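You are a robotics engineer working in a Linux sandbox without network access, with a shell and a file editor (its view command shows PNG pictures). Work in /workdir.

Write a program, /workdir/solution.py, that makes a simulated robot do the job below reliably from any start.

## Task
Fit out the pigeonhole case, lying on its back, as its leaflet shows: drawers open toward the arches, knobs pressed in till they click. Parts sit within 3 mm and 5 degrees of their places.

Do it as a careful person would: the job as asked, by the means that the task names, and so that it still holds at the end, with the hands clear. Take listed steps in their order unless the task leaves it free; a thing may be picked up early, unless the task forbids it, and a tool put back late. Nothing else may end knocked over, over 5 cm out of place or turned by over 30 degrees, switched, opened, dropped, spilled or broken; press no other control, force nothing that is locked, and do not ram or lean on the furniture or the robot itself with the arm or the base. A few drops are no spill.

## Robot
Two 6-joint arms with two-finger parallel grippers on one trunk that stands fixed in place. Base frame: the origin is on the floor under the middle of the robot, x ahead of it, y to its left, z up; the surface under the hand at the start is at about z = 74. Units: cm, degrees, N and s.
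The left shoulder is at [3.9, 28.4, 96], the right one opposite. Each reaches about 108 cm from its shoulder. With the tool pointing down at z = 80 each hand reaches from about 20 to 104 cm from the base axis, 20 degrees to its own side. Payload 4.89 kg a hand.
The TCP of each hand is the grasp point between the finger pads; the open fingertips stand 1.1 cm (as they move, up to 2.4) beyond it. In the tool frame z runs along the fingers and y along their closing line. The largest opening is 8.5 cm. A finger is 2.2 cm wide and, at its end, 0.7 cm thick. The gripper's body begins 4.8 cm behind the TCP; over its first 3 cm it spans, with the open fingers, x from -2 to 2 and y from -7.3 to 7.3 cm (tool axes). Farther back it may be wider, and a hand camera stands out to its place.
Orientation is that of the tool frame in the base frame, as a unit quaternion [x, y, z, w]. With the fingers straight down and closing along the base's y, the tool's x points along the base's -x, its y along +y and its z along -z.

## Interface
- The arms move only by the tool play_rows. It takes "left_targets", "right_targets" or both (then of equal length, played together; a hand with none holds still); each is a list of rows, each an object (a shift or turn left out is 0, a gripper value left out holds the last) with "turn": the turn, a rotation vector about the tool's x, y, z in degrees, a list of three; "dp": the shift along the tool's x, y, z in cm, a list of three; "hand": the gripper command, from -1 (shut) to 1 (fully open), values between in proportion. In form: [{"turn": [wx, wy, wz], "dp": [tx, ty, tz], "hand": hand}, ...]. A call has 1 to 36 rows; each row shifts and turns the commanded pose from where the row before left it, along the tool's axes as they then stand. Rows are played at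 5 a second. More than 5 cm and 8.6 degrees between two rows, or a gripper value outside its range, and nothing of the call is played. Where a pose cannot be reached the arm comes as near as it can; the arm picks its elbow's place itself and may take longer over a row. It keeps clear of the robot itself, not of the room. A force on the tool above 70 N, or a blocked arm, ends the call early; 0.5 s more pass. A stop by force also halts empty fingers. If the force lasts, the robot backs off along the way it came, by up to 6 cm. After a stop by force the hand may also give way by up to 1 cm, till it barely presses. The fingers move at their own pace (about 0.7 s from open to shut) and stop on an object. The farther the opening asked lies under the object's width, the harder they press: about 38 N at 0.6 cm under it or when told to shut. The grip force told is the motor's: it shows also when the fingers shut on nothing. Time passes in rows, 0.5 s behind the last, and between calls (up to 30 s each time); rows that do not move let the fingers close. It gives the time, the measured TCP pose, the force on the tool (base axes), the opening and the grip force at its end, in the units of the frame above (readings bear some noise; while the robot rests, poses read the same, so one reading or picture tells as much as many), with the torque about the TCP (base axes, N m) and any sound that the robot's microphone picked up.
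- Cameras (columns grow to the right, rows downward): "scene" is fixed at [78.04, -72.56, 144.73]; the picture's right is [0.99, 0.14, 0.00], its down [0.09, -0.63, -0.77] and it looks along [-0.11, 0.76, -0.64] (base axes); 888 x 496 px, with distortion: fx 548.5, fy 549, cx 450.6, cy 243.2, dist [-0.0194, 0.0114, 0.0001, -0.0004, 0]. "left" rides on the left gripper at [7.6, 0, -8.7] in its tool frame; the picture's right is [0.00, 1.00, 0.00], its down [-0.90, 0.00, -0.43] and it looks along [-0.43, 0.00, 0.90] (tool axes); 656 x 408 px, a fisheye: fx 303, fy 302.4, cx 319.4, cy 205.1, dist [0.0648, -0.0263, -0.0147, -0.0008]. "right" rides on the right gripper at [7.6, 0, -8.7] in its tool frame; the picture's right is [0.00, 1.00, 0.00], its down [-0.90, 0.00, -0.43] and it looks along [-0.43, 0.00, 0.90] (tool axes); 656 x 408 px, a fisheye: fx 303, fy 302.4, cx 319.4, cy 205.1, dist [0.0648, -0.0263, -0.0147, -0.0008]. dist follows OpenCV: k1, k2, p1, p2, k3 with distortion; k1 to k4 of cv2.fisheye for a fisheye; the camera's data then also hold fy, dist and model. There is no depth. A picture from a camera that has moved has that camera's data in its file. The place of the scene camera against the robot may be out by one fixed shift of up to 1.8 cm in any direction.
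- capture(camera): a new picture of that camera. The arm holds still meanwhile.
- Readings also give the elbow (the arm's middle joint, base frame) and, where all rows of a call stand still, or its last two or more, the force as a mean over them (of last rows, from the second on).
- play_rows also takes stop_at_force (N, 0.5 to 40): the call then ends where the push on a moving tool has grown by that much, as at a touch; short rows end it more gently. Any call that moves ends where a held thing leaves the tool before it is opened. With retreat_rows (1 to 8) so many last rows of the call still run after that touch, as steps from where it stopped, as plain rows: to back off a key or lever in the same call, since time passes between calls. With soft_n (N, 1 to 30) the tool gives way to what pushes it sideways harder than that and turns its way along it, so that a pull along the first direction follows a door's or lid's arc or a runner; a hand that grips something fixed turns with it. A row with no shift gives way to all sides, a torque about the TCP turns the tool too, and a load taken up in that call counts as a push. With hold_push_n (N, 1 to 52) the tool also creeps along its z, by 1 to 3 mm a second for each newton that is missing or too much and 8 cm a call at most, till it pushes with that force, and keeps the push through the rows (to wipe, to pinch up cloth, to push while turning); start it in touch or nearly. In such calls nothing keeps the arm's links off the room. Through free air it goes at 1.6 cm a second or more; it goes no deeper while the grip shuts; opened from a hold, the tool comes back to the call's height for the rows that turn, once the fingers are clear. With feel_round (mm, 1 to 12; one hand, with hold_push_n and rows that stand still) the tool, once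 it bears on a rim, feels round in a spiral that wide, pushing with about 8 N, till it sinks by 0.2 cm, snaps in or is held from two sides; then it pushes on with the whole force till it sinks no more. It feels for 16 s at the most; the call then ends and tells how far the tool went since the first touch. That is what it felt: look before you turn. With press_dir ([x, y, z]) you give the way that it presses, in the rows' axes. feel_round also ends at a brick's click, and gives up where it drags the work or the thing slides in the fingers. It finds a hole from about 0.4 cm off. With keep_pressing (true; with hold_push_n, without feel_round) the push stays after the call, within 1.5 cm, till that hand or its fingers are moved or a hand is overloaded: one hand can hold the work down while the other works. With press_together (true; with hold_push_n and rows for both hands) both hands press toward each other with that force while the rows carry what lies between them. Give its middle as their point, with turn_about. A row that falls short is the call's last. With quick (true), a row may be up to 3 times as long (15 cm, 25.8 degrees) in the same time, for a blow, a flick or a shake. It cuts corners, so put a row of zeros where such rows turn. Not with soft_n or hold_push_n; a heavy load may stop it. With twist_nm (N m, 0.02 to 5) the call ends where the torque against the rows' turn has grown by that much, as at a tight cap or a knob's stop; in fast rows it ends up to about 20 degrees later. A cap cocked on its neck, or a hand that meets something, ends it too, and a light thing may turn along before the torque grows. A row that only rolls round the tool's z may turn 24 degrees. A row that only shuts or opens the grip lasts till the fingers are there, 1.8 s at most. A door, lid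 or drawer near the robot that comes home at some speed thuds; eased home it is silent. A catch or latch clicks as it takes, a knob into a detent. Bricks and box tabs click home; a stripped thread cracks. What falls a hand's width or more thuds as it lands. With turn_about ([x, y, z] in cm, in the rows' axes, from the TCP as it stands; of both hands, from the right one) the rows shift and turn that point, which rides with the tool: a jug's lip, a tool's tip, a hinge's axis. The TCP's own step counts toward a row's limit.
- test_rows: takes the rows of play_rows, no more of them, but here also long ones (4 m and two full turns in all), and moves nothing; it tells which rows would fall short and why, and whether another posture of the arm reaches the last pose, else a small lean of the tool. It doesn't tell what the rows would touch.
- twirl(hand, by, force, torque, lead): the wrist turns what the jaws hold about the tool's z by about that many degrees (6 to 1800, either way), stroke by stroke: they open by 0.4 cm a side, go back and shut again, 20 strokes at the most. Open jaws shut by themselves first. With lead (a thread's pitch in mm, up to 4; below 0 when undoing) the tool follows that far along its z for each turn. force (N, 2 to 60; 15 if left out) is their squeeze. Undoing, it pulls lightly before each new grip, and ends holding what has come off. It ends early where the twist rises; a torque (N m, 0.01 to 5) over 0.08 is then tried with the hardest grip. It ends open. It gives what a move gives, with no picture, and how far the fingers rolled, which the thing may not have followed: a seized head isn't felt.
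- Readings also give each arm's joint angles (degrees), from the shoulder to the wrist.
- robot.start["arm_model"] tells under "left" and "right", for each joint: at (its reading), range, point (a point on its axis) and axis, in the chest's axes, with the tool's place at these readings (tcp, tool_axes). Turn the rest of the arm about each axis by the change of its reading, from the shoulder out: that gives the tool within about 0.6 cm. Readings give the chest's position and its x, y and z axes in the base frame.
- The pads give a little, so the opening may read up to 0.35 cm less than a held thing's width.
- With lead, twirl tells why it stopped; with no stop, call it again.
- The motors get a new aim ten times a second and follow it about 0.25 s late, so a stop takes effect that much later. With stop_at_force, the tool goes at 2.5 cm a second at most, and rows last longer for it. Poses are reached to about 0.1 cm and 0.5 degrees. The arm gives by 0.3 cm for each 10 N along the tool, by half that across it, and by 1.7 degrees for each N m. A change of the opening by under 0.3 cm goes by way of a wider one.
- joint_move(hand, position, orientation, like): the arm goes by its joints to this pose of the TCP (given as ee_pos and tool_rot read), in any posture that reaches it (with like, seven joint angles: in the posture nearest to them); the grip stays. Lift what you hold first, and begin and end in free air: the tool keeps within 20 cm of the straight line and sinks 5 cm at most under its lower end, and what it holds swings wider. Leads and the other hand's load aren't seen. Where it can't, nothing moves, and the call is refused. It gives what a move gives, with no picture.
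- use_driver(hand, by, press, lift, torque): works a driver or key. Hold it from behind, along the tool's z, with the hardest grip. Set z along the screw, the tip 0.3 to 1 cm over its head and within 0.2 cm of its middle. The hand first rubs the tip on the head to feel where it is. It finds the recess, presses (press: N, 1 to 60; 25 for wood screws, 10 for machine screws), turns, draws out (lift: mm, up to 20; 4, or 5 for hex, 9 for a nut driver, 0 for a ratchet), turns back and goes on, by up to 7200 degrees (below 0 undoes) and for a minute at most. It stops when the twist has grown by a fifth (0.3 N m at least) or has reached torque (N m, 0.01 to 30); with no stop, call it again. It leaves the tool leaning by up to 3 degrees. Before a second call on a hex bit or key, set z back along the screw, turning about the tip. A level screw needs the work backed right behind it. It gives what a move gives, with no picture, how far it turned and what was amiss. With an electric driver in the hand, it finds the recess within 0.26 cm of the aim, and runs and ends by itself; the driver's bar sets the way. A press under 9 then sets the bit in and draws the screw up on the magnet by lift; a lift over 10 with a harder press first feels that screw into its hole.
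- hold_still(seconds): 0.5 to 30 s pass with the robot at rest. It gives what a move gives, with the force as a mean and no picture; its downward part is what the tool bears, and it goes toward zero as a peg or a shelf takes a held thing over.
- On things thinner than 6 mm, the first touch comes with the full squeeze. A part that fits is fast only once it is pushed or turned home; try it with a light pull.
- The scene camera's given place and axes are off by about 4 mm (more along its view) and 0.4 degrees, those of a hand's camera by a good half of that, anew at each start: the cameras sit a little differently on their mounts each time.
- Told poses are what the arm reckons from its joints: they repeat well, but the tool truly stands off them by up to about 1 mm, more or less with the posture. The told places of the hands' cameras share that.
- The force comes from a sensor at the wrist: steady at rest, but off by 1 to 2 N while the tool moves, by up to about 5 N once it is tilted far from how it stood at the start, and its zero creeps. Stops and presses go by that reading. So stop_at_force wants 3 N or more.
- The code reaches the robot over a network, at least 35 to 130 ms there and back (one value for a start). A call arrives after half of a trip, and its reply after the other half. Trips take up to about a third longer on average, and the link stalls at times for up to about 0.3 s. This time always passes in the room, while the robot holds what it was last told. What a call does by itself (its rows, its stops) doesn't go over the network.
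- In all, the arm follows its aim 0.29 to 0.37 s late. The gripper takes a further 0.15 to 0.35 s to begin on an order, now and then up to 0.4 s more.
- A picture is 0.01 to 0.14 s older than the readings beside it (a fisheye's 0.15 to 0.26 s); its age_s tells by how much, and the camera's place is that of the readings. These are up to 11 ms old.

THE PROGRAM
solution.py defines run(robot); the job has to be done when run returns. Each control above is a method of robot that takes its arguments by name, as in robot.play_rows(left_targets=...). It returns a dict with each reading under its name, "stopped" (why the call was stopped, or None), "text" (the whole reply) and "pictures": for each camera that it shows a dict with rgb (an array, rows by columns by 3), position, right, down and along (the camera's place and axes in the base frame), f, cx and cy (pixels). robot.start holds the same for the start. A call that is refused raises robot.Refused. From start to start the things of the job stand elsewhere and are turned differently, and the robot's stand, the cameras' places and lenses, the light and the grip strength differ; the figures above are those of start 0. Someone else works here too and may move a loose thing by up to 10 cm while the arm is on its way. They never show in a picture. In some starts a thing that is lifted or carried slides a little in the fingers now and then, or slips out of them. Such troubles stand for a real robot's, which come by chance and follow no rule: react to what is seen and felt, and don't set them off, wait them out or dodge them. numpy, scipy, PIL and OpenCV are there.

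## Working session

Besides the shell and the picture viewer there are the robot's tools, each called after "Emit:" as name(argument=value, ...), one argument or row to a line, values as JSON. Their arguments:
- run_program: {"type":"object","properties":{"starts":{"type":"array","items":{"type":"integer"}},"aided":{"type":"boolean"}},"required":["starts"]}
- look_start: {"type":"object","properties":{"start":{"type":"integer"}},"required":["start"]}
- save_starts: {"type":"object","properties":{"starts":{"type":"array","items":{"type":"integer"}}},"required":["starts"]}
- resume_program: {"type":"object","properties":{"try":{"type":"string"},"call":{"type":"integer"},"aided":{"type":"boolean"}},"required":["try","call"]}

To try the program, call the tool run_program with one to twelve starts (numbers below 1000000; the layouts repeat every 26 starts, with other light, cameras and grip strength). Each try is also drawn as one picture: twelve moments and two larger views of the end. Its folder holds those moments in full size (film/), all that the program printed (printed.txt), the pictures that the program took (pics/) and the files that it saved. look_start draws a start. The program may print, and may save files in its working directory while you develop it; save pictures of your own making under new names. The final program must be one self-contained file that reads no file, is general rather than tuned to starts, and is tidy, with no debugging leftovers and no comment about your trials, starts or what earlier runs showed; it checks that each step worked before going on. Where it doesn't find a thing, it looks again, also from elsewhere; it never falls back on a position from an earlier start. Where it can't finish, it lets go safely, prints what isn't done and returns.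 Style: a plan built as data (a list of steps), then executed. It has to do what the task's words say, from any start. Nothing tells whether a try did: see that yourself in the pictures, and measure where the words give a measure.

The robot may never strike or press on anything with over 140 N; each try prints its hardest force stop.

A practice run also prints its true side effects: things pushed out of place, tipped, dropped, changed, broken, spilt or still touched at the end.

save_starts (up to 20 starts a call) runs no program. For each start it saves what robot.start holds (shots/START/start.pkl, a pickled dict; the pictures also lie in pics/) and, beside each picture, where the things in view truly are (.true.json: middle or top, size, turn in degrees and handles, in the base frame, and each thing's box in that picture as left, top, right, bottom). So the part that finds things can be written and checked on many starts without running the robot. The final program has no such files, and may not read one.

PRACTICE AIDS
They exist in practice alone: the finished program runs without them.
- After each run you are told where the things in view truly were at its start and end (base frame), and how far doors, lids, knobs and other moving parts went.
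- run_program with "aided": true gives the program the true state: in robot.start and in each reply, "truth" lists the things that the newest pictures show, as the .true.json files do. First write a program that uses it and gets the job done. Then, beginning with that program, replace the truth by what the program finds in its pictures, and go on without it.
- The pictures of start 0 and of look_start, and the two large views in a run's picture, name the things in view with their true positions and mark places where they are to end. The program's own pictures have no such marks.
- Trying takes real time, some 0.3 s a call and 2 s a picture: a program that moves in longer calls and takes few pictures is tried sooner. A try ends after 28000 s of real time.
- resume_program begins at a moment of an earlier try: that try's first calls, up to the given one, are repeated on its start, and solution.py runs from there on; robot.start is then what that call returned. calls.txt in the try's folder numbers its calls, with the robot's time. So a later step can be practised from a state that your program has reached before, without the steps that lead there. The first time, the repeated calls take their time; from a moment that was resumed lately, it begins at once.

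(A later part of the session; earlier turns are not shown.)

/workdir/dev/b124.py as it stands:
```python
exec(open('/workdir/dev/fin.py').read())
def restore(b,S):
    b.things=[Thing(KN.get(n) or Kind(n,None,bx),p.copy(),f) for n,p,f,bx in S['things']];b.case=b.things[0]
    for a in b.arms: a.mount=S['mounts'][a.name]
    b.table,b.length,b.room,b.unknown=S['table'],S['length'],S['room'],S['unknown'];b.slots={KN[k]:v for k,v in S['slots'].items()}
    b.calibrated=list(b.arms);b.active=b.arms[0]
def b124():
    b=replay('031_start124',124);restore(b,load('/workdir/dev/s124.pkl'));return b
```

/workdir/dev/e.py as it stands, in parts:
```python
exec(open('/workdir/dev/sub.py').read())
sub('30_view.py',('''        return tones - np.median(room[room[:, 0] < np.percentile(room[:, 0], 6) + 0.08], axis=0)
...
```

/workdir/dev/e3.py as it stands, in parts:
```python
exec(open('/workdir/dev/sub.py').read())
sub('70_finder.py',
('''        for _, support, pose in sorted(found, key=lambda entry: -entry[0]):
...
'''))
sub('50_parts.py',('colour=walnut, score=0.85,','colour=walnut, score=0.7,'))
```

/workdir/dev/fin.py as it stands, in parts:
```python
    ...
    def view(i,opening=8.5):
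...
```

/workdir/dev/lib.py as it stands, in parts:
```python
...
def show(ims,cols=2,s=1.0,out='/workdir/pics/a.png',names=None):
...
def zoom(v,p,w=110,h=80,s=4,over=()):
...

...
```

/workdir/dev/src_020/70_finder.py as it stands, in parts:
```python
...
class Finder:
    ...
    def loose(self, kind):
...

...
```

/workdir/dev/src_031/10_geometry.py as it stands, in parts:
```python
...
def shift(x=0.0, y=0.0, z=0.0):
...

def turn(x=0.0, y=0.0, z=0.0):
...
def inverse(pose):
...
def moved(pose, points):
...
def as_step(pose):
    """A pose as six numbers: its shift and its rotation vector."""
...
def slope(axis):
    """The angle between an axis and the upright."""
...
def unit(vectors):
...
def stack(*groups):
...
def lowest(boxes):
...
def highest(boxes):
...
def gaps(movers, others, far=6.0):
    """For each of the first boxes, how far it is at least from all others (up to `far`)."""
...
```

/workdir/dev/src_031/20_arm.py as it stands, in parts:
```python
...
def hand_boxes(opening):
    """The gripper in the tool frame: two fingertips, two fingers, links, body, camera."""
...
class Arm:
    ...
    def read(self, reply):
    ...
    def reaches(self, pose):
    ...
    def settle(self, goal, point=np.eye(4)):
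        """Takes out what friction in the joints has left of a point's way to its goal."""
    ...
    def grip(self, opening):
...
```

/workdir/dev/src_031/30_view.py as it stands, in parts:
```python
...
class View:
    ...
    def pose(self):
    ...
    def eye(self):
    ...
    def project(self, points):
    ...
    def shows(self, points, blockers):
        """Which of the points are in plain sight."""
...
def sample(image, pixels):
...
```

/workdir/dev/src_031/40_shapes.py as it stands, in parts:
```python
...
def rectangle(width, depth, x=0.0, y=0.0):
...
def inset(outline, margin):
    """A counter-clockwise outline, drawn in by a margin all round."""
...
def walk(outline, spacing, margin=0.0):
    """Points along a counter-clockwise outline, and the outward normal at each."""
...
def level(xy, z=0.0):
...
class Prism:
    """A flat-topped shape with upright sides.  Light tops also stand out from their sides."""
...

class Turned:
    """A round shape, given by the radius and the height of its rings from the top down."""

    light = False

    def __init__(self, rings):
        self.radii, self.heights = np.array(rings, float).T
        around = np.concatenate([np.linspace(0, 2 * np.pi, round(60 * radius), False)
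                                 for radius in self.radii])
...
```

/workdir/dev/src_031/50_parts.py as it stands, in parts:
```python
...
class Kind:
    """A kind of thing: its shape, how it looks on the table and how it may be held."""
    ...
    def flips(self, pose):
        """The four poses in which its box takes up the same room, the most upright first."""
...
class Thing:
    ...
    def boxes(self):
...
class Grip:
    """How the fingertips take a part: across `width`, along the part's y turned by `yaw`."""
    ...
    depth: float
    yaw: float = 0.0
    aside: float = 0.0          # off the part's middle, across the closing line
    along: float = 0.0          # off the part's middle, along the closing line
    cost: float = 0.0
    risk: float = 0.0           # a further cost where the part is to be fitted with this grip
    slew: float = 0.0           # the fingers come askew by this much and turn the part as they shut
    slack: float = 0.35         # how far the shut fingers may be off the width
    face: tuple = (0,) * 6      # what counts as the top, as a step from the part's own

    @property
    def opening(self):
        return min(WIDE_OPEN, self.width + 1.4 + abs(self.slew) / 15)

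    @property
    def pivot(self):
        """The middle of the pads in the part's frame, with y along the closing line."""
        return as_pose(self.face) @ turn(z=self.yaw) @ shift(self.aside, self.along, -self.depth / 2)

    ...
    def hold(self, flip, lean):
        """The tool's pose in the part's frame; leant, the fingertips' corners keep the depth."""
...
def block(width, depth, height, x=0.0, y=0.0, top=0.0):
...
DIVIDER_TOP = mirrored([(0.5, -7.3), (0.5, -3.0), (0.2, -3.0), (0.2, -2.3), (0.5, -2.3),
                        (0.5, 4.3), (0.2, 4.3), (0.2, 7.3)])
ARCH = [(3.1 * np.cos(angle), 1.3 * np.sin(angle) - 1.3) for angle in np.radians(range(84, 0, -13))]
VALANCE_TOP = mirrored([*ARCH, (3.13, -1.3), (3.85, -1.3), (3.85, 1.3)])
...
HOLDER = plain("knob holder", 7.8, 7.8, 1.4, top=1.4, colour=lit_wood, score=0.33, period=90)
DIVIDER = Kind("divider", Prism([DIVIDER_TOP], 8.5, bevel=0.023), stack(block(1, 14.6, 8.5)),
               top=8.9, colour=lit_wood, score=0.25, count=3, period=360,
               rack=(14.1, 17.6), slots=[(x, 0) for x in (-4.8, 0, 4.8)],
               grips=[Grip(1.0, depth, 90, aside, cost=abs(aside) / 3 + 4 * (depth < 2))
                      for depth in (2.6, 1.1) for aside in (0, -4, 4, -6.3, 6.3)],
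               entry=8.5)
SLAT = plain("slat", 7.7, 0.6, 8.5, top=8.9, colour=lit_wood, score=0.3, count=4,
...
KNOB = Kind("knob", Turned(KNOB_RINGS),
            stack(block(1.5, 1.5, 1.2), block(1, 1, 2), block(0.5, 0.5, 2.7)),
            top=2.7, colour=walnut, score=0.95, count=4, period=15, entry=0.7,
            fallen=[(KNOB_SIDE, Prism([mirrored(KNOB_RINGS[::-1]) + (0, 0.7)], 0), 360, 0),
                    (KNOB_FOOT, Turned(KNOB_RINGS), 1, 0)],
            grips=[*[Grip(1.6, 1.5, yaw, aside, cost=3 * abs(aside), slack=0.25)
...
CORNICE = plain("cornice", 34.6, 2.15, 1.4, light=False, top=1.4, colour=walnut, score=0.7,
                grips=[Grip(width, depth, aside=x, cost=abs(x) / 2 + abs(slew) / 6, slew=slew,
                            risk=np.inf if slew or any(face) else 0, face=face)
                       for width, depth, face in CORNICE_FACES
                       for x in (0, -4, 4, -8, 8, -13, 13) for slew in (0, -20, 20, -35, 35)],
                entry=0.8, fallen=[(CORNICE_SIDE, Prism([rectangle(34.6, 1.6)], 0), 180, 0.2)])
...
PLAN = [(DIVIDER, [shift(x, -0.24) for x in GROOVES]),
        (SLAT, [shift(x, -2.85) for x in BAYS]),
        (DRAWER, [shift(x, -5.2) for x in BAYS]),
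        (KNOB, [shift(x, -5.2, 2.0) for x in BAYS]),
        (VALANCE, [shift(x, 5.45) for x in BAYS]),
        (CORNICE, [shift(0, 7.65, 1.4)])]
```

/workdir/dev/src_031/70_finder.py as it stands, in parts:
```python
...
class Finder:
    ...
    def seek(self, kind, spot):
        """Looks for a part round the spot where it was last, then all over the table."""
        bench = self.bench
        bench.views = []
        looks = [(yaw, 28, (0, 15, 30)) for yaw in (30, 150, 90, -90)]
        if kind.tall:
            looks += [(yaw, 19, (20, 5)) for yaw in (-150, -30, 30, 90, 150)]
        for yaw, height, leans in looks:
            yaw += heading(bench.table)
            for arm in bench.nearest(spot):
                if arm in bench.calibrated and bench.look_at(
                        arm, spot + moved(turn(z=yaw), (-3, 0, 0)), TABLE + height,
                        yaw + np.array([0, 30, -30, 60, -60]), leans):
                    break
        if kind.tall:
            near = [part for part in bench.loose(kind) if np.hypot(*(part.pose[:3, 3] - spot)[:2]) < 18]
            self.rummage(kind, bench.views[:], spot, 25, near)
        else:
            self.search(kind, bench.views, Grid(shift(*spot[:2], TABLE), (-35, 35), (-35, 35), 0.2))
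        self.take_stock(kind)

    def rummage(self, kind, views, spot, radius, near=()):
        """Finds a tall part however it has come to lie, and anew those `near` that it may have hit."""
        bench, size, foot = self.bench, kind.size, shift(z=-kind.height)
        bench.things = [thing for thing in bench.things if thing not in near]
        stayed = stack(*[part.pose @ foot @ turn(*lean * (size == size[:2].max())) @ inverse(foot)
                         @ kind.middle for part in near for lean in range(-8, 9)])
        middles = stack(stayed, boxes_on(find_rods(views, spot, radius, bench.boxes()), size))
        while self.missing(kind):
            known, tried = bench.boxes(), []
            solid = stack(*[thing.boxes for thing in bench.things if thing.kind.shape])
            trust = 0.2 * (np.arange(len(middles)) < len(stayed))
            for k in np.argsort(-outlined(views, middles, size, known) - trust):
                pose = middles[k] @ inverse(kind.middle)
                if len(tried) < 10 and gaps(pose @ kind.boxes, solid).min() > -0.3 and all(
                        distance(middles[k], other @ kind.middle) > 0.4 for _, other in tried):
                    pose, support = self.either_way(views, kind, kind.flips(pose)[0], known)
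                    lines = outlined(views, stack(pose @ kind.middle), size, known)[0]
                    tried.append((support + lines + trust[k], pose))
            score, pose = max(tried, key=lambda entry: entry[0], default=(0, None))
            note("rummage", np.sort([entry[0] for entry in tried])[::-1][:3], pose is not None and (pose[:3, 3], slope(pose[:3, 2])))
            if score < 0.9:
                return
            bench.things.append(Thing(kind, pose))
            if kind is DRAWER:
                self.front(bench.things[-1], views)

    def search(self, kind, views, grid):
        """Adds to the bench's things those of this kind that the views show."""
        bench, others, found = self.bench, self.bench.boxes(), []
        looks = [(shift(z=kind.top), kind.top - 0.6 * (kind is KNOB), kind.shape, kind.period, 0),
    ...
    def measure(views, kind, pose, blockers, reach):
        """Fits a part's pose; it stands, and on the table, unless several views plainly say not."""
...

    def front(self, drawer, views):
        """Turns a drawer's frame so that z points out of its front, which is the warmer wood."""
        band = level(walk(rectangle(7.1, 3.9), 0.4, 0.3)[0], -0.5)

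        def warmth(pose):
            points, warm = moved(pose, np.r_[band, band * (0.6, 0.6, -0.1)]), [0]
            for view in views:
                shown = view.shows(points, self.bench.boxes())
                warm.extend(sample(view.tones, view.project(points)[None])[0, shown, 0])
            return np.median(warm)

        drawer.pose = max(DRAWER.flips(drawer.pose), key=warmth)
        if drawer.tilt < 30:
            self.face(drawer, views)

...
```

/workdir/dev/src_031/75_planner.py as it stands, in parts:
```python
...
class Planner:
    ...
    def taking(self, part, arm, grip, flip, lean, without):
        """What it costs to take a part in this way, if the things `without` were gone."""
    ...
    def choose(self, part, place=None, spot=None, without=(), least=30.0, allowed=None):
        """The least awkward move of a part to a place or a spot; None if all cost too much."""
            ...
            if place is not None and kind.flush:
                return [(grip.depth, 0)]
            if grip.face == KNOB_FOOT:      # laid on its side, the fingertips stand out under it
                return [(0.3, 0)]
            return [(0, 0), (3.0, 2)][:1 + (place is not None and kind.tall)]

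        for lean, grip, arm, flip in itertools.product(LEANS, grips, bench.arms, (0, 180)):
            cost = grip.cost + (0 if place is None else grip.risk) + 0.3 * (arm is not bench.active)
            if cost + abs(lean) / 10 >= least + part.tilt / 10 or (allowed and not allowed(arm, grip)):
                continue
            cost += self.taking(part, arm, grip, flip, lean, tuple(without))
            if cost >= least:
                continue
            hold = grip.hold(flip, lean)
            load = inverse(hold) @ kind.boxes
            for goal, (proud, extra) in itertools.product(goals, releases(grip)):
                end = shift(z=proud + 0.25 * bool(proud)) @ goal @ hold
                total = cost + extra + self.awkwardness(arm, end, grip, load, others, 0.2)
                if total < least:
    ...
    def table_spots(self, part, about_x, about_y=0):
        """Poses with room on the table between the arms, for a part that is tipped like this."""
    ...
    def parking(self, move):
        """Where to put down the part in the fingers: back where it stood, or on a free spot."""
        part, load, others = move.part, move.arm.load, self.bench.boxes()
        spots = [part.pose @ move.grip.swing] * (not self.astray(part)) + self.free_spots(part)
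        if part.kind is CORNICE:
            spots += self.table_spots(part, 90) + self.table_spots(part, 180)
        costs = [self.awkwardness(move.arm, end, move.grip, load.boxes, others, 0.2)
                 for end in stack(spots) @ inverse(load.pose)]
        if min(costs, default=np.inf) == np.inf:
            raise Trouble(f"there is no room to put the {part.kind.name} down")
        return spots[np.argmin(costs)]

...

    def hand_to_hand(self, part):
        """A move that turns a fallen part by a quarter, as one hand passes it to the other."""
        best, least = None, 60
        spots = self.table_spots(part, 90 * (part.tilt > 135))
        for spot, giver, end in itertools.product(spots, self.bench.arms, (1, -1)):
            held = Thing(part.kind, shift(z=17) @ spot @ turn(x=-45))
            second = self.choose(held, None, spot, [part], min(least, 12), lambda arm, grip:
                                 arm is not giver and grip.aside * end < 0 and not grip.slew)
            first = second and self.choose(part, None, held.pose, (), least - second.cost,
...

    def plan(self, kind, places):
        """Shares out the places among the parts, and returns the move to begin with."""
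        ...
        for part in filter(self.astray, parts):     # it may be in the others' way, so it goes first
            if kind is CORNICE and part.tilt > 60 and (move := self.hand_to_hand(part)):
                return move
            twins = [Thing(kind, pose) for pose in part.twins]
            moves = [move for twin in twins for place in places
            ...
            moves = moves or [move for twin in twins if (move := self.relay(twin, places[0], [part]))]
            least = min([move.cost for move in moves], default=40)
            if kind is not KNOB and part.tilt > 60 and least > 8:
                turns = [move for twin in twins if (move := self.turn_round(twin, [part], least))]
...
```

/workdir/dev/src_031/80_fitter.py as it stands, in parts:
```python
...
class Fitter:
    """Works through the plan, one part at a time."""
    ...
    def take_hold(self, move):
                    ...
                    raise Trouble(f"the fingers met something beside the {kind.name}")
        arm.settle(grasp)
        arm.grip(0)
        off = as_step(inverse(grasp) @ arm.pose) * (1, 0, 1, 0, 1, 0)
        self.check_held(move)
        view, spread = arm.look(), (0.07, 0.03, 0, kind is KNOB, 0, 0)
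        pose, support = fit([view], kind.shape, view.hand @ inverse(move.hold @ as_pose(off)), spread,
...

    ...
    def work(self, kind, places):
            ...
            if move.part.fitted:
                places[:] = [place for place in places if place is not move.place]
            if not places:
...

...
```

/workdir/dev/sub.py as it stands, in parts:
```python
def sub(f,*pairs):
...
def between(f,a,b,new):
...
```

View /workdir/pics/a.png

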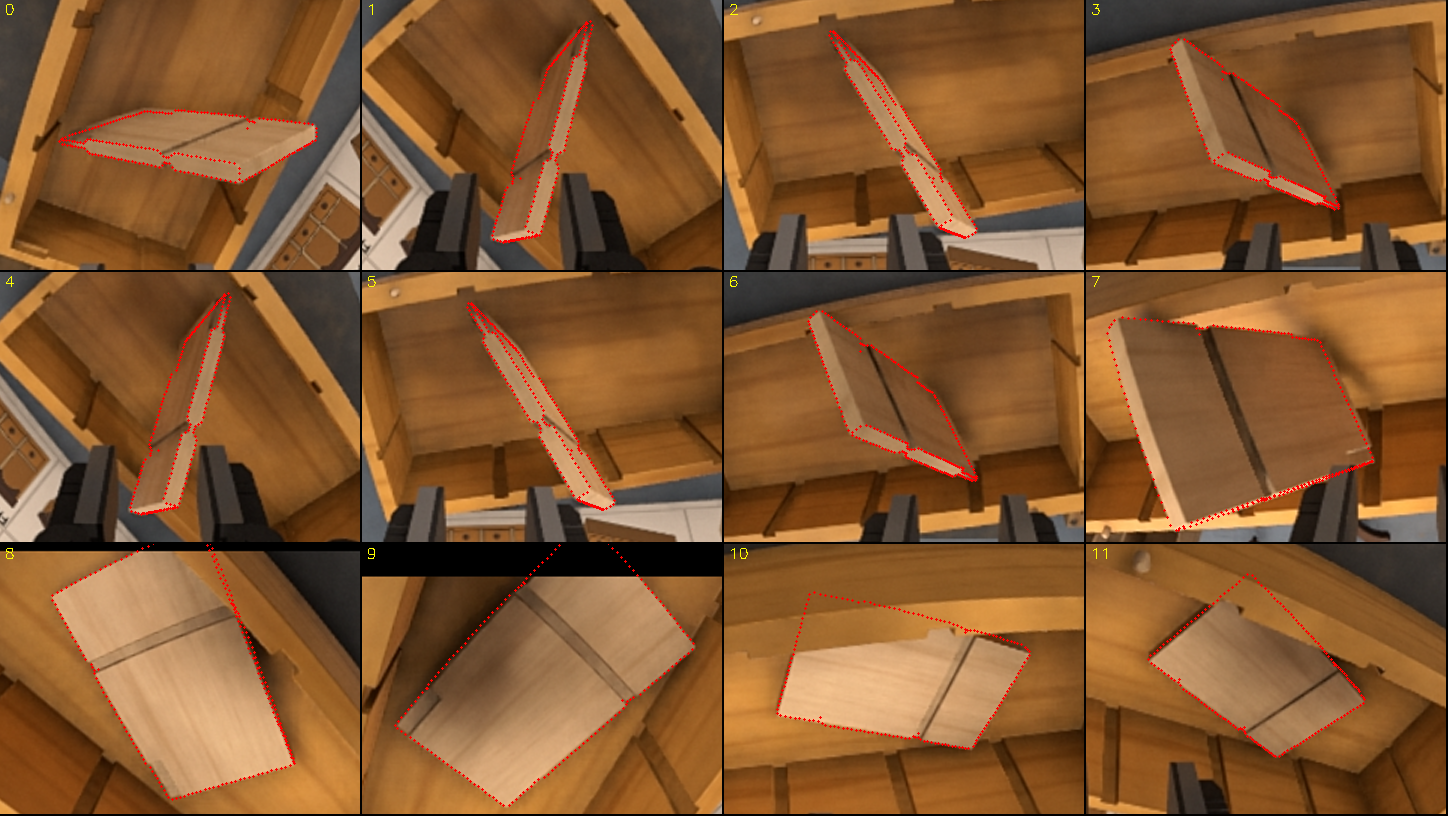

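```bash
cd /workdir; export OMP_NUM_THREADS=1; cat dev/sub.py; cat > dev/e1.py <<'E'
exec(open('/workdir/dev/sub.py').read())
sub('40_shapes.py',('''class Turned:''','''class Plate(Prism):
    """A thin prism; from the side it is known by the outlines of the raised fields on its faces."""

    def __init__(self, outline, height, fields, bevel):
        super().__init__([outline], height, bevel=bevel)
        walks = [walk(inset(field, bevel), 0.3, 0.08) for field in fields]
        self.fields = [np.roll(level(np.concatenate(part)), 1, 1) for part in zip(*walks)]
        self.face = np.array([outline[:, 0].max(), 0, 0])

    def edges(self, eye):
        if abs(eye[0]) < max(2 * eye[2], abs(eye[1]) / 2, -eye[2] / 2):
            return super().edges(eye)
        points, normals = self.fields
        return points + np.sign(eye[0]) * self.face, np.cross((1, 0, 0), normals), normals


class Turned:'''))
sub('50_parts.py',
('''    face: tuple = (0,) * 6      # what counts as the top, as a step from the part's own
''','''    face: tuple = (0,) * 6      # what counts as the top, as a step from the part's own
    by_touch: bool = False      # the fingertips feel their way down the last bit
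'''),
('''ARCH = [''','''DIVIDER_FIELDS = [rectangle(4.3, 8.5, -5.15, -4.25),
                  np.array([(-2.3, -8.5), (7.3, -8.5), (7.3, -0.9), (4.3, -0.9), (4.3, 0), (-2.3, 0)])]
# Lying flat, a divider is pinched askew between its end and its groove.
DIVIDER_SIDES = [tuple(as_step(shift(side / 2, -5.15, -4.25) @ turn(y=90 * side) @ turn(x=10)))
                 for side in (1, -1)]
ARCH = ['''),
('''Kind("divider", Prism([DIVIDER_TOP], 8.5, bevel=0.023), stack(block(1, 14.6, 8.5)),''',
 '''Kind("divider", Plate(DIVIDER_TOP, 8.5, DIVIDER_FIELDS, 0.023), stack(block(1, 14.6, 8.5)),'''),
('''               grips=[Grip(1.0, depth, 90, aside, cost=abs(aside) / 3 + 4 * (depth < 2))
                      for depth in (2.6, 1.1) for aside in (0, -4, 4, -6.3, 6.3)],
''','''               grips=[*[Grip(1.0, depth, 90, aside, cost=abs(aside) / 3 + 4 * (depth < 2))
                        for depth in (2.6, 1.1) for aside in (0, -4, 4, -6.3, 6.3)],
                      *[Grip(4.3, 0.2, 0, aside, cost=abs(aside), risk=np.inf, face=face, by_touch=True)
                        for face in DIVIDER_SIDES for aside in (0, -1.5, 1.5, -3, 3)]],
'''))
sub('70_finder.py',('''looks += [(yaw, 19, (20, 5))''','''looks += [(yaw, 22.5, (20, 5))'''))
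E
python dev/e1.py; cat > dev/t104.py <<'E'
exec(open('/workdir/dev/b124.py').read())
def note(*a):
    if a[0]=='rummage': print(a)
O=[]
for ids,spot in (((30,31,32,33),(80,13)),((35,36,37,38),(80,13)),((71,72,73,74),(55,33)),((71,72,73,74,75,76,77,78,79),(55,33))):
    b=b124();f=Fitter(b)
    ds=sorted(b.loose(DIVIDER),key=lambda t:t.pose[0,3]);b.things.remove(ds[0])
    V=[b.view(i,2.4) for i in ids];T=time.time()
    if ids[0]>70: b.things.remove(ds[2]);b.things.remove(ds[1]);DIVIDER.count=3
    n=len(b.things)
    f.finder.rummage(DIVIDER,V,np.array([*spot,77.]),25)
    for t in b.things[n:]:
        print(ids,highest(t.boxes),t.tilt,t.pose[:3,3],time.time()-T)
        if t.tilt<30: continue
        for p in DIVIDER.flips(t.pose):
            q,s=f.finder.measure(V,DIVIDER,p,b.boxes(t),4)
            D=[]
            for v in V:
                sd=np.sign(moved(inverse(q),v.eye)[0]);P=moved(q,[(sd*x,y,z) for y0 in (5,5.8,6.6) for x,y,z in ((.2,y0,-.45),(.5,y0,-1.4),(.5,y0-3,-.45))])
                if v.shows(P,b.boxes(t)).all():
                    l=sample(v.tones,v.project(P)[None])[0,:,2].reshape(3,3).mean(0);D.append(min(l[1:])-l[0])
            print('   ',round(s,2),np.array(D))
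        O+=[zoom(v,(t.pose@DIVIDER.middle)[:3,3],120,80,1.5,[(DIVIDER.shape,t.pose)]) for v in V[-4:]]
show(O[4:],4)
E
python dev/t104.py
```

```text
def sub(f,*pairs):
    f='/workdir/src/'+f;s=open(f).read()
    for a,b in pairs:
        assert s.count(a)==1,(f,a,s.count(a))
        s=s.replace(a,b)
    open(f,'w').write(s)
def between(f,a,b,new):
    f='/workdir/src/'+f;s=open(f).read();i=s.index(a);j=s.index(b,i) if b else len(s)
    open(f,'w').write(s[:i]+new+s[j:])
('rummage', array([1.29, 0.6 , 0.56]), (array([78.01, 13.43, 85.9 ]), np.float64(44.40590800084061)))
(30, 31, 32, 33) 91.01249696675586 44.40590800084061 [78.01 13.43 85.9 ] 1.6025710105895996
    0.53 [-0.11 -0.56 -0.2 ]
    0.72 [-0.13  0.02  0.08 -0.05]
    0.55 [-0.18 -0.39 -0.32 -0.2 ]
    0.71 [-0.09 -0.06 -0.13 -0.05]
('rummage', array([1.5, 1.5, 1.5]), (array([77.34, 21.19, 75.25]), np.float64(89.92997539439222)))
(35, 36, 37, 38) 75.77019700302668 89.92997539439222 [77.34 21.19 75.25] 1.4061098098754883
    0.61 [-0.01 -0.01 -0.11]
    0.86 [-0.11 -0.03 -0.02 -0.04]
    0.95 [ 0.13 -0.27]
    0.61 [-0.08 -0.06 -0.29]
('rummage', array([1.63, 1.63, 1.63]), (array([52.12, 36.22, 78.39]), np.float64(64.56160793346228)))
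('rummage', array([1.59, 1.59, 1.59]), (array([70.34, 16.51, 75.37]), np.float64(89.48955945056329)))
('rummage', array([1.3 , 1.16, 0.91]), (array([77.34, 21.27, 75.51]), np.float64(89.8477603533074)))
(71, 72, 73, 74) 78.87896610318002 64.56160793346228 [52.12 36.22 78.39] 3.088639259338379
    0.6 [-0.21 -0.2  -0.17]
    0.81 [-0.04 -0.05  0.14]
    0.83 [ 0.03  0.01 -0.03  0.03]
    0.61 [-0.1  -0.21 -0.13 -0.18]
(71, 72, 73, 74) 75.92055836446481 89.48955945056329 [70.34 16.51 75.37] 3.257542610168457
    1.0 []
    1.0 []
    1.0 []
    1.0 []
(71, 72, 73, 74) 76.1932837447393 89.8477603533074 [77.34 21.27 75.51] 3.37595272064209
    0.0 []
    0.0 [0.02 0.02]
    0.0 []
    0.0 []
('rummage', array([1.56, 1.56, 1.56]), (array([70.38, 16.48, 75.22]), np.float64(89.88040065074912)))
('rummage', array([1.51, 1.5 , 1.5 ]), (array([52.22, 36.1 , 78.57]), np.float64(61.966378969014016)))
('rummage', array([1.45, 1.41, 1.41]), (array([55.4 , 42.96, 75.44]), np.float64(87.59745258787616)))
(71, 72, 73, 74, 75, 76, 77, 78, 79) 75.72073638863687 89.88040065074912 [70.38 16.48 75.22] 13.108393669128418
    0.69 [-0.1  -0.09 -0.07 -0.09 -0.12]
    0.85 [0.09 0.05]
    0.71 [ 0.01  0.   -0.01  0.01]
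    0.84 [-0.01 -0.02 -0.02]
(71, 72, 73, 74, 75, 76, 77, 78, 79) 79.0678698589106 61.966378969014016 [52.22 36.1  78.57] 13.419328212738037
    0.55 [-0.25 -0.21 -0.16 -0.31 -0.16 -0.01 -0.09]
    0.79 [-0.04 -0.05  0.15  0.13 -0.01  0.04]
    0.83 [ 0.03  0.02 -0.03  0.03  0.   -0.02 -0.02]
    0.59 [-0.09 -0.21 -0.13 -0.18 -0.25 -0.24  0.05]
(71, 72, 73, 74, 75, 76, 77, 78, 79) 76.02284725945401 87.59745258787616 [55.4  42.96 75.44] 13.775639295578003
    0.9 []
    0.92 []
    0.9 []
    0.93 []
```

View /workdir/pics/a.png

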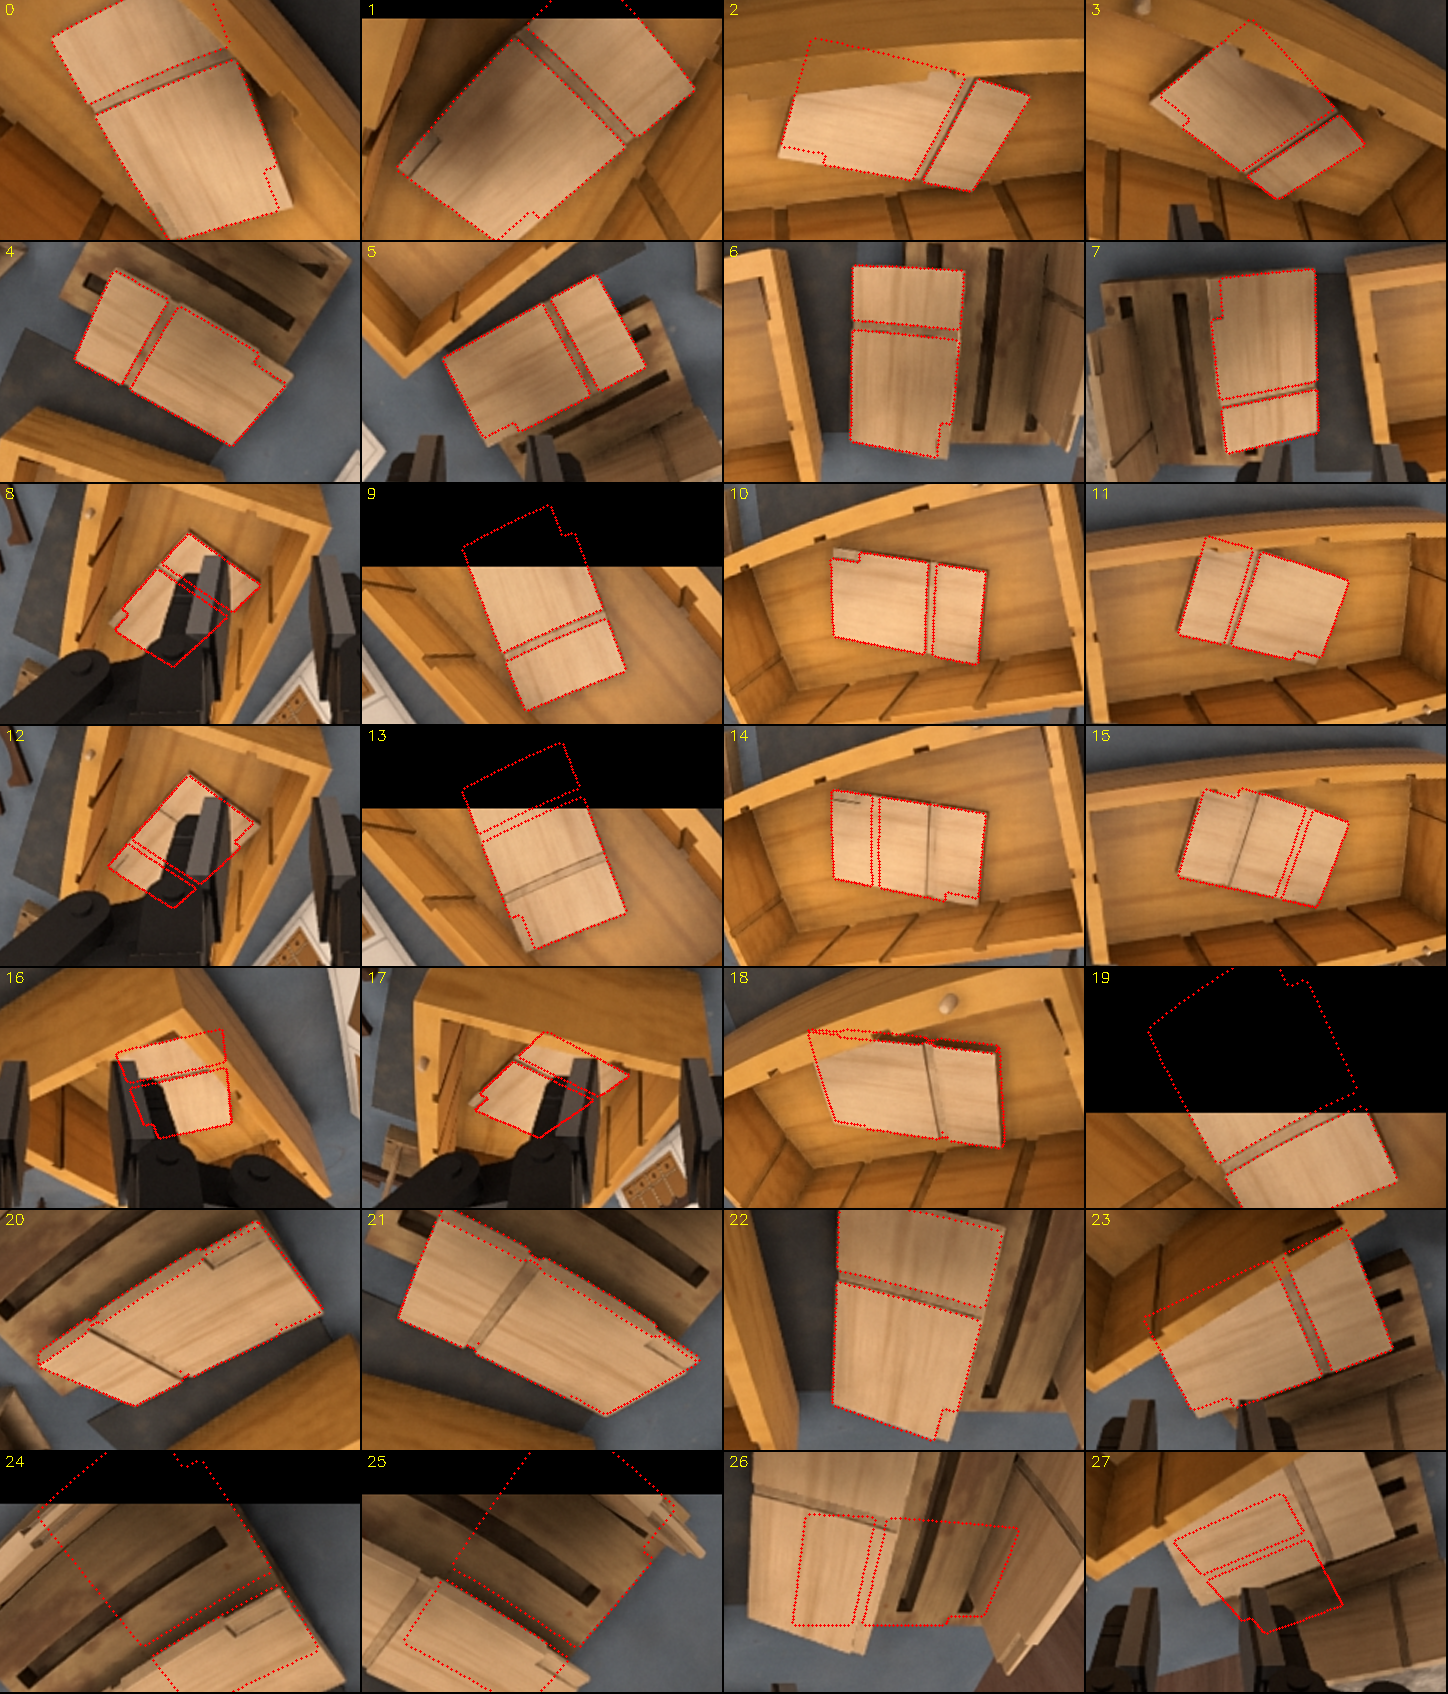

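```bash
cd /workdir; export OMP_NUM_THREADS=1; cat > dev/t105.py <<'E'
exec(open('/workdir/dev/b124.py').read())
def note(*a): pass
G=np.array([(0.5,y+dy,z) for y in (2.0,4.9) for dy in np.linspace(0,1.6,6) for z in np.linspace(-1.6,-0.35,9)])
def mark(v,pose,B):
    P=moved(pose,G*(np.sign(moved(inverse(pose),v.eye)[0]),1,1))
    if not v.shows(P,B).all(): return np.nan
    l=sample(v.tones,v.project(P)[None])[0,:,2].reshape(2,6,9).mean(1);return np.ptp(l[1]-l[0])
for ids,more,spot in (((30,31,32,33),(34,),(80,13)),((35,36,37,38),(42,43,46,48,64,65,66,67,73,74,85),(80,13)),((71,72,73,74),(75,76,77,78,79),(55,33))):
    b=b124();f=Fitter(b)
    ds=sorted(b.loose(DIVIDER),key=lambda t:t.pose[0,3]);b.things.remove(ds[2] if ids[0]>70 else ds[0])
    V=[b.view(i,2.4) for i in ids]
    f.finder.rummage(DIVIDER,V,np.array([*spot,77.]),25);t=b.things[-1];V+=[b.view(i,2.4) for i in more]
    for p in (t.pose,t.pose@shift(z=-8.5)@turn(y=180)):
        print(ids[0],np.array([mark(v,p,b.boxes(t)) for v in V]))
    print('   facing',np.array([abs(unit(moved(inverse(t.pose@DIVIDER.middle),v.eye))[0]) for v in V]))
E
python dev/t105.py
```

```text
30 [0.15 0.37 0.2  0.26  nan]
30 [0.03 0.01 0.03 0.04 0.07]
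   facing [0.25 0.22 0.11 0.29 0.61]
35 [0.08 0.03 0.03 0.03 0.03 0.06 0.06 0.03 0.04 0.03 0.03 0.03 0.02 0.03  nan]
35 [0.19 0.51  nan  nan 0.41 0.35 0.47 0.48 0.22 0.21 0.3  0.25 0.37 0.22 0.34]
   facing [0.9  0.93 0.8  0.73 0.93 0.91 0.92 0.89 0.97 0.96 0.97 1.   0.86 0.86 0.9 ]
71 [0.16  nan 0.08 0.13  nan 0.23 0.28 0.08  nan]
71 [0.05 0.1  0.08 0.06  nan 0.03 0.03 0.06  nan]
   facing [0.85 1.   0.93 0.9  0.91 0.62 0.65 0.83 0.94]
```

```bash
cd /workdir; export OMP_NUM_THREADS=1; cat > dev/e2.py <<'E'
exec(open('/workdir/dev/sub.py').read())
sub('70_finder.py',
('''                    tried.append((support + lines + trust[k], pose))
''','''                    clear = gaps(pose @ kind.boxes, solid).min() > -0.5
                    tried.append((clear * (support + lines + trust[k]), pose))
'''),
('''                self.front(bench.things[-1], views)

''','''                self.front(bench.things[-1], views)
            elif kind is DIVIDER and bench.things[-1].tilt > 50:
                self.top_edge(bench.things[-1], views)

'''),
('''    def front(self, drawer, views):''','''    def top_edge(self, divider, views):
        """Turns a fallen divider's frame so that the edge with the rebate is its top."""
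        strips = np.array([(0.5, start + y, z) for start in (2.0, 4.9)      # beside and across it
                           for y in np.linspace(0, 1.6, 6) for z in np.linspace(-1.6, -0.35, 9)])

        def shading(pose):
            found = []
            for view in views:
                points = moved(pose, strips * (np.sign(moved(inverse(pose), view.eye)[0]), 1, 1))
                if view.shows(points, self.bench.boxes(divider)).all():
                    light = sample(view.tones, view.project(points)[None])[0, :, 2]
                    found.append(np.ptp(np.diff(light.reshape(2, 6, 9).mean(1), axis=0)))
            note("rebate", np.array(found))
            return np.median(found or 0.1)

        divider.pose = max(divider.pose, divider.pose @ shift(z=-DIVIDER.height) @ turn(y=180),
                           key=shading)

    def front(self, drawer, views):'''))
sub('75_planner.py',
('''            if cost + abs(lean) / 10 >= least + part.tilt / 10 or (allowed and not allowed(arm, grip)):
                continue
''','''            if (cost + abs(lean) / 10 >= least + part.tilt / 10 or (lean and grip.by_touch)
                    or (allowed and not allowed(arm, grip))):
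                continue
'''),
('''            spots += self.table_spots(part, 90) + self.table_spots(part, 180)
''','''            spots += self.table_spots(part, 90) + self.table_spots(part, 180)
        if move.grip.by_touch:
            spots += self.table_spots(part, 0, move.grip.face[4] / abs(move.grip.face[4]) * -90)
'''),
('''            if kind is CORNICE and part.tilt > 60 and (move := self.hand_to_hand(part)):
                return move
''','''            if kind is CORNICE and part.tilt > 60 and (move := self.hand_to_hand(part, [None])):
                return move
'''),
('''            least = min([move.cost for move in moves], default=40)
''','''            if kind is DIVIDER and not moves and (move := self.hand_to_hand(part, places)):
                return move
            least = min([move.cost for move in moves], default=40)
'''),
('''            if kind is not KNOB and part.tilt > 60 and least > 8:''','''            if kind not in (KNOB, DIVIDER) and part.tilt > 60 and least > 8:'''))
between('75_planner.py','    def hand_to_hand','    def plan(','''    def hand_to_hand(self, part, places):
        """A move that turns a fallen part by a quarter, as one hand passes it to the other."""
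        best, least, long = None, 60, np.argmax(part.kind.size)
        if part.kind is CORNICE:
            spots, tip, ends = self.table_spots(part, 90 * (part.tilt > 135)), turn(x=-45), (1, -1)
        else:
            spots, tip, ends = self.table_spots(part, 0), turn(y=-45 * np.sign(part.pose[2, 0])), [-1]
        for spot, giver, end in itertools.product(spots, self.bench.arms, ends):
            held = Thing(part.kind, shift(z=17) @ spot @ tip)
            first = self.choose(part, None, held.pose, (), least,
                                lambda arm, grip: arm is giver and grip.pivot[long, 3] * end > 1)
            for place in places if first else ():
                second = self.choose(held, place, spot, [part], min(least - first.cost, 12),
                                     lambda arm, grip: arm is not giver and not grip.slew
                                     and grip.pivot[long, 3] * end < -1)
                if second and gaps(*[move.arm.boxes(held.pose @ move.hold, move.grip.opening)
                                     for move in (first, second)]).min() > 2:
                    first.sequel, second.part = second, part
                    least, best = first.cost + second.cost, first
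        return best

''')
sub('80_fitter.py',
('''        arm.settle(grasp)
        arm.grip(0)
''','''        arm.settle(grasp)
        if grip.by_touch:
            arm.move(grasp @ shift(z=1.0), 0.08, stop_at_force=3)
        arm.grip(0)
'''),
('''if place is not move.place]''','''if place is not (move.sequel or move).place]'''))
E
python dev/e2.py; sed -i 's/move.grip.face\[4\] \/ abs(move.grip.face\[4\]) \* -90/90 * np.sign(move.grip.face[4])/' src/75_planner.py; cat > dev/t106.py <<'E'
exec(open('/workdir/dev/b124.py').read())
def note(*a):
    if a[0]in('rummage','rebate'): print(a)
def tell(m):
    for l in filter(None,(m,m.sequel)):
        print('  ',l.arm.name,round(l.cost,1),l.grip.width,l.grip.depth,l.grip.aside,'goal',l.goal[:3,3],round(slope(l.goal[:3,2])),'place',l.place is not None and l.place[0,3],'tool',round(slope(-(l.goal@l.hold)[:3,2])))
if __name__=='__main__':
  for ids,spot in (((35,36,37,38),(80,13)),((71,72,73,74),(55,33))):
    b=b124();f=Fitter(b)
    ds=sorted(b.loose(DIVIDER),key=lambda t:t.pose[0,3]);b.things.remove(ds[2] if ids[0]>70 else ds[0])
    V=[b.view(i,2.4) for i in ids]
    f.finder.rummage(DIVIDER,V,np.array([*spot,77.]),25);t=b.things[-1];T=time.time()
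    for g in DIVIDER.grips[10:]:
        print([round(f.planner.taking(t,a,g,fl,0,()),1) for a in b.arms for fl in (0,180)],end=' ')
    m=f.planner.plan(DIVIDER,PLAN[0][1]);print('\n',m.part is t,time.time()-T);tell(m)
    if m.sequel:
        m.arm.load=Thing(DIVIDER,inverse(m.hold));p=f.planner.parking(m);print('park',p[:3,3],p[2,:3],t.pose[2,:3])
E
python dev/t106.py
```

```text
('rummage', array([1.5, 1.5, 1.5]), (array([77.34, 21.19, 75.25]), np.float64(89.92997539439222)))
('rebate', array([0.08, 0.03, 0.03, 0.03], dtype=float32))
('rebate', array([0.19, 0.51], dtype=float32))
[inf, inf, inf, inf] [inf, inf, inf, inf] [inf, inf, inf, inf] [inf, inf, inf, inf] [inf, inf, inf, inf] [inf, inf, inf, inf] [inf, inf, inf, inf] [np.float64(3.9), np.float64(3.9), inf, np.float64(6.5)] [inf, inf, inf, inf] [np.float64(3.9), np.float64(3.9), inf, np.float64(5.0)] 
 False 2.277021646499634
   left 0.0 1.0 2.6 0 goal [80.75 13.3  83.3 ] 0 place -8.2 tool 0
('rummage', array([1.63, 1.63, 1.63]), (array([52.12, 36.22, 78.39]), np.float64(64.56160793346228)))
('rebate', array([0.16, 0.08, 0.13], dtype=float32))
('rebate', array([0.05, 0.1 , 0.08, 0.06], dtype=float32))
[inf, inf, inf, inf] [np.float64(1.4), inf, np.float64(1.4), inf] [inf, inf, inf, inf] [np.float64(1.4), inf, np.float64(1.4), inf] [inf, inf, inf, inf] [inf, inf, inf, inf] [inf, inf, inf, inf] [inf, inf, inf, inf] [inf, inf, inf, inf] [inf, inf, inf, inf] 
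 False 2.273785352706909
   left 0.0 1.0 2.6 0 goal [80.75 13.3  83.3 ] 0 place -8.2 tool 0
```

```bash
cd /workdir; export OMP_NUM_THREADS=1; cat > dev/t107.py <<'E'
__name__='x';exec(open('/workdir/dev/t106.py').read())
def note(*a):pass
for ids,spot in (((35,36,37,38),(80,13)),((71,72,73,74),(55,33))):
    b=b124();f=Fitter(b);P=f.planner
    ds=sorted(b.loose(DIVIDER),key=lambda t:t.pose[0,3]);b.things.remove(ds[2] if ids[0]>70 else ds[0])
    V=[b.view(i,2.4) for i in ids]
    f.finder.rummage(DIVIDER,V,np.array([*spot,77.]),25);t=b.things[-1];print(as_step(inverse(b.case.pose)@t.pose@DIVIDER.middle),lowest(t.boxes),t.pose[2,:3])
    for g in DIVIDER.grips[10:]:
        if slope((t.pose@g.pivot)[:3,2])>90: continue
        for fl in(0,180):
            p=t.pose@g.hold(fl,0);h=p@stack(hand_boxes(4.3)[:2],hand_boxes(5.7))
            print(g.aside,fl,round(slope(-p[:3,2])),[a.reaches(p) for a in b.arms],round(lowest(h),2),gaps(h,b.boxes(t)).round(1))
    spots=P.table_spots(t,0);tip=turn(y=-45*np.sign(t.pose[2,0]));C={}
    for s in spots:
      for giver in b.arms:
        held=Thing(DIVIDER,shift(z=17)@s@tip)
        m=P.choose(t,None,held.pose,(),60,lambda a,g:a is giver and g.by_touch)
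        m2=P.choose(held,PLAN[0][1][0],s,[t],12,lambda a,g:a is not giver and g.pivot[1,3]>1)
        k=(giver.name,bool(m),bool(m2),m and m2 and round(gaps(*[x.arm.boxes(held.pose@x.hold,x.grip.opening) for x in(m,m2)]).min(),1));C[k]=C.get(k,0)+1
    print(len(spots),C)
E
python dev/t107.py
```

```text
Traceback (most recent call last):
  File "/workdir/dev/t107.py", line 1, in <module>
    __name__='x';exec(open('/workdir/dev/t106.py').read())
                 ~~~~^^^^^^^^^^^^^^^^^^^^^^^^^^^^^^^^^^^^^
  File "<string>", line 1, in <module>
  File "<string>", line 1, in <module>
  File "<string>", line 2, in <module>
  File "<string>", line 6, in <module>
  File "/workdir/src/75_planner.py", line 6, in <module>
    @dataclass
     ^^^^^^^^^
AttributeError: 'NoneType' object has no attribute '__dict__'. Did you mean: '__dir__'?
```

```bash
cd /workdir; export OMP_NUM_THREADS=1; sed -i "1s/.*/exec(open('\/workdir\/dev\/t106.py').read().split('if __name__')[0])/" dev/t107.py; python dev/t107.py 2>&1 | tail -30
```

```text
[  0.68  -0.67  -8.05 -53.93  77.83  53.68] 74.72414112548883 [-1. -0. -0.]
0 0 10 [True, False] 75.06 [1.1 0.3 1.5 0.4 2.2 1.  3.4 0.2 3.9 0.  1.  2.  1.9]
0 180 10 [True, False] 75.06 [0.3 1.1 0.4 1.5 1.  2.2 0.2 3.4 0.  3.9 1.  2.  1.6]
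-1.5 0 10 [True, False] 75.06 [ 1.1  0.3  1.5  0.4  2.2  0.6  2.  -1.2  2.5 -1.3 -0.4  2.   1.9]
-1.5 180 10 [True, False] 75.06 [ 0.3  1.1  0.4  1.5  0.6  2.2 -1.2  2.  -1.3  2.5 -0.4  2.   1.9]
1.5 0 10 [True, False] 75.05 [1.1 0.3 1.5 0.4 2.2 1.  4.2 1.6 4.2 1.4 2.4 2.  1.9]
1.5 180 10 [True, True] 75.05 [0.3 1.1 0.4 1.5 1.  2.2 1.6 4.2 1.4 4.2 2.4 2.  1.2]
-3 0 10 [True, False] 75.06 [ 1.1 -0.2  1.5 -0.4  1.6 -0.8  0.6 -2.6  1.1 -2.7 -1.5  2.   1.9]
-3 180 10 [True, False] 75.06 [-0.2  1.1 -0.4  1.5 -0.8  1.6 -2.6  0.6 -2.7  1.1 -1.5  2.   1.9]
3 0 10 [True, False] 75.05 [1.1 0.3 1.5 0.4 2.2 1.  2.8 1.7 2.8 1.2 3.7 2.1 1.9]
3 180 10 [True, True] 75.05 [0.3 1.1 0.4 1.5 1.  2.2 1.7 2.8 1.2 2.8 3.7 2.1 1.2]
40 {('left', False, False, None): 24, ('right', True, False, None): 7, ('left', False, True, None): 15, ('right', False, False, None): 33, ('left', True, False, None): 1}
[ 24.63  -1.48  -6.74  92.06  -7.6  145.81] 74.24453523050353 [ 0.9  -0.01  0.43]
0 0 27 [True, True] 75.94 [ 1.2  0.4  1.6  0.5  2.3  1.1  2.2  3.4  2.1  3.2  2.5  1.5 -0.1]
0 180 27 [True, True] 75.94 [ 0.4  1.2  0.5  1.6  1.1  2.3  3.4  2.2  3.2  2.1  2.5  1.5 -2. ]
-1.5 0 27 [True, True] 76.59 [1.5 0.7 1.8 0.8 2.4 1.4 3.6 2.9 3.6 2.7 3.9 2.8 1. ]
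-1.5 180 27 [True, True] 76.59 [ 0.7  1.5  0.8  1.8  1.4  2.4  2.9  3.6  2.7  3.6  3.9  2.8 -1.4]
1.5 0 27 [True, True] 75.3 [ 1.2  0.4  1.6  0.5  2.3  1.1  0.7  2.   0.6  3.4  1.   0.4 -0.7]
1.5 180 27 [True, True] 75.3 [ 0.4  1.2  0.5  1.6  1.1  2.3  2.   0.7  3.4  0.6  1.   0.4 -2.6]
-3 0 27 [True, True] 77.23 [2.1 1.3 2.4 1.4 3.1 2.  3.9 2.8 4.2 2.6 4.7 4.1 2.2]
-3 180 27 [True, True] 77.23 [ 1.3  2.1  1.4  2.4  2.   3.1  2.8  3.9  2.6  4.2  4.7  4.1 -0.8]
3 0 27 [True, True] 74.66 [ 1.9  1.5  2.   1.6  2.1  1.8 -0.8  1.1 -0.9  2.6 -0.5 -0.2 -1.3]
3 180 27 [True, True] 74.66 [ 1.5  1.9  1.6  2.   1.8  2.1  1.1 -0.8  2.6 -0.9 -0.5 -0.2 -3.2]
40 {('left', False, True, None): 15, ('right', False, False, None): 30, ('right', True, False, None): 8, ('left', False, False, None): 25, ('right', False, True, None): 2}
```

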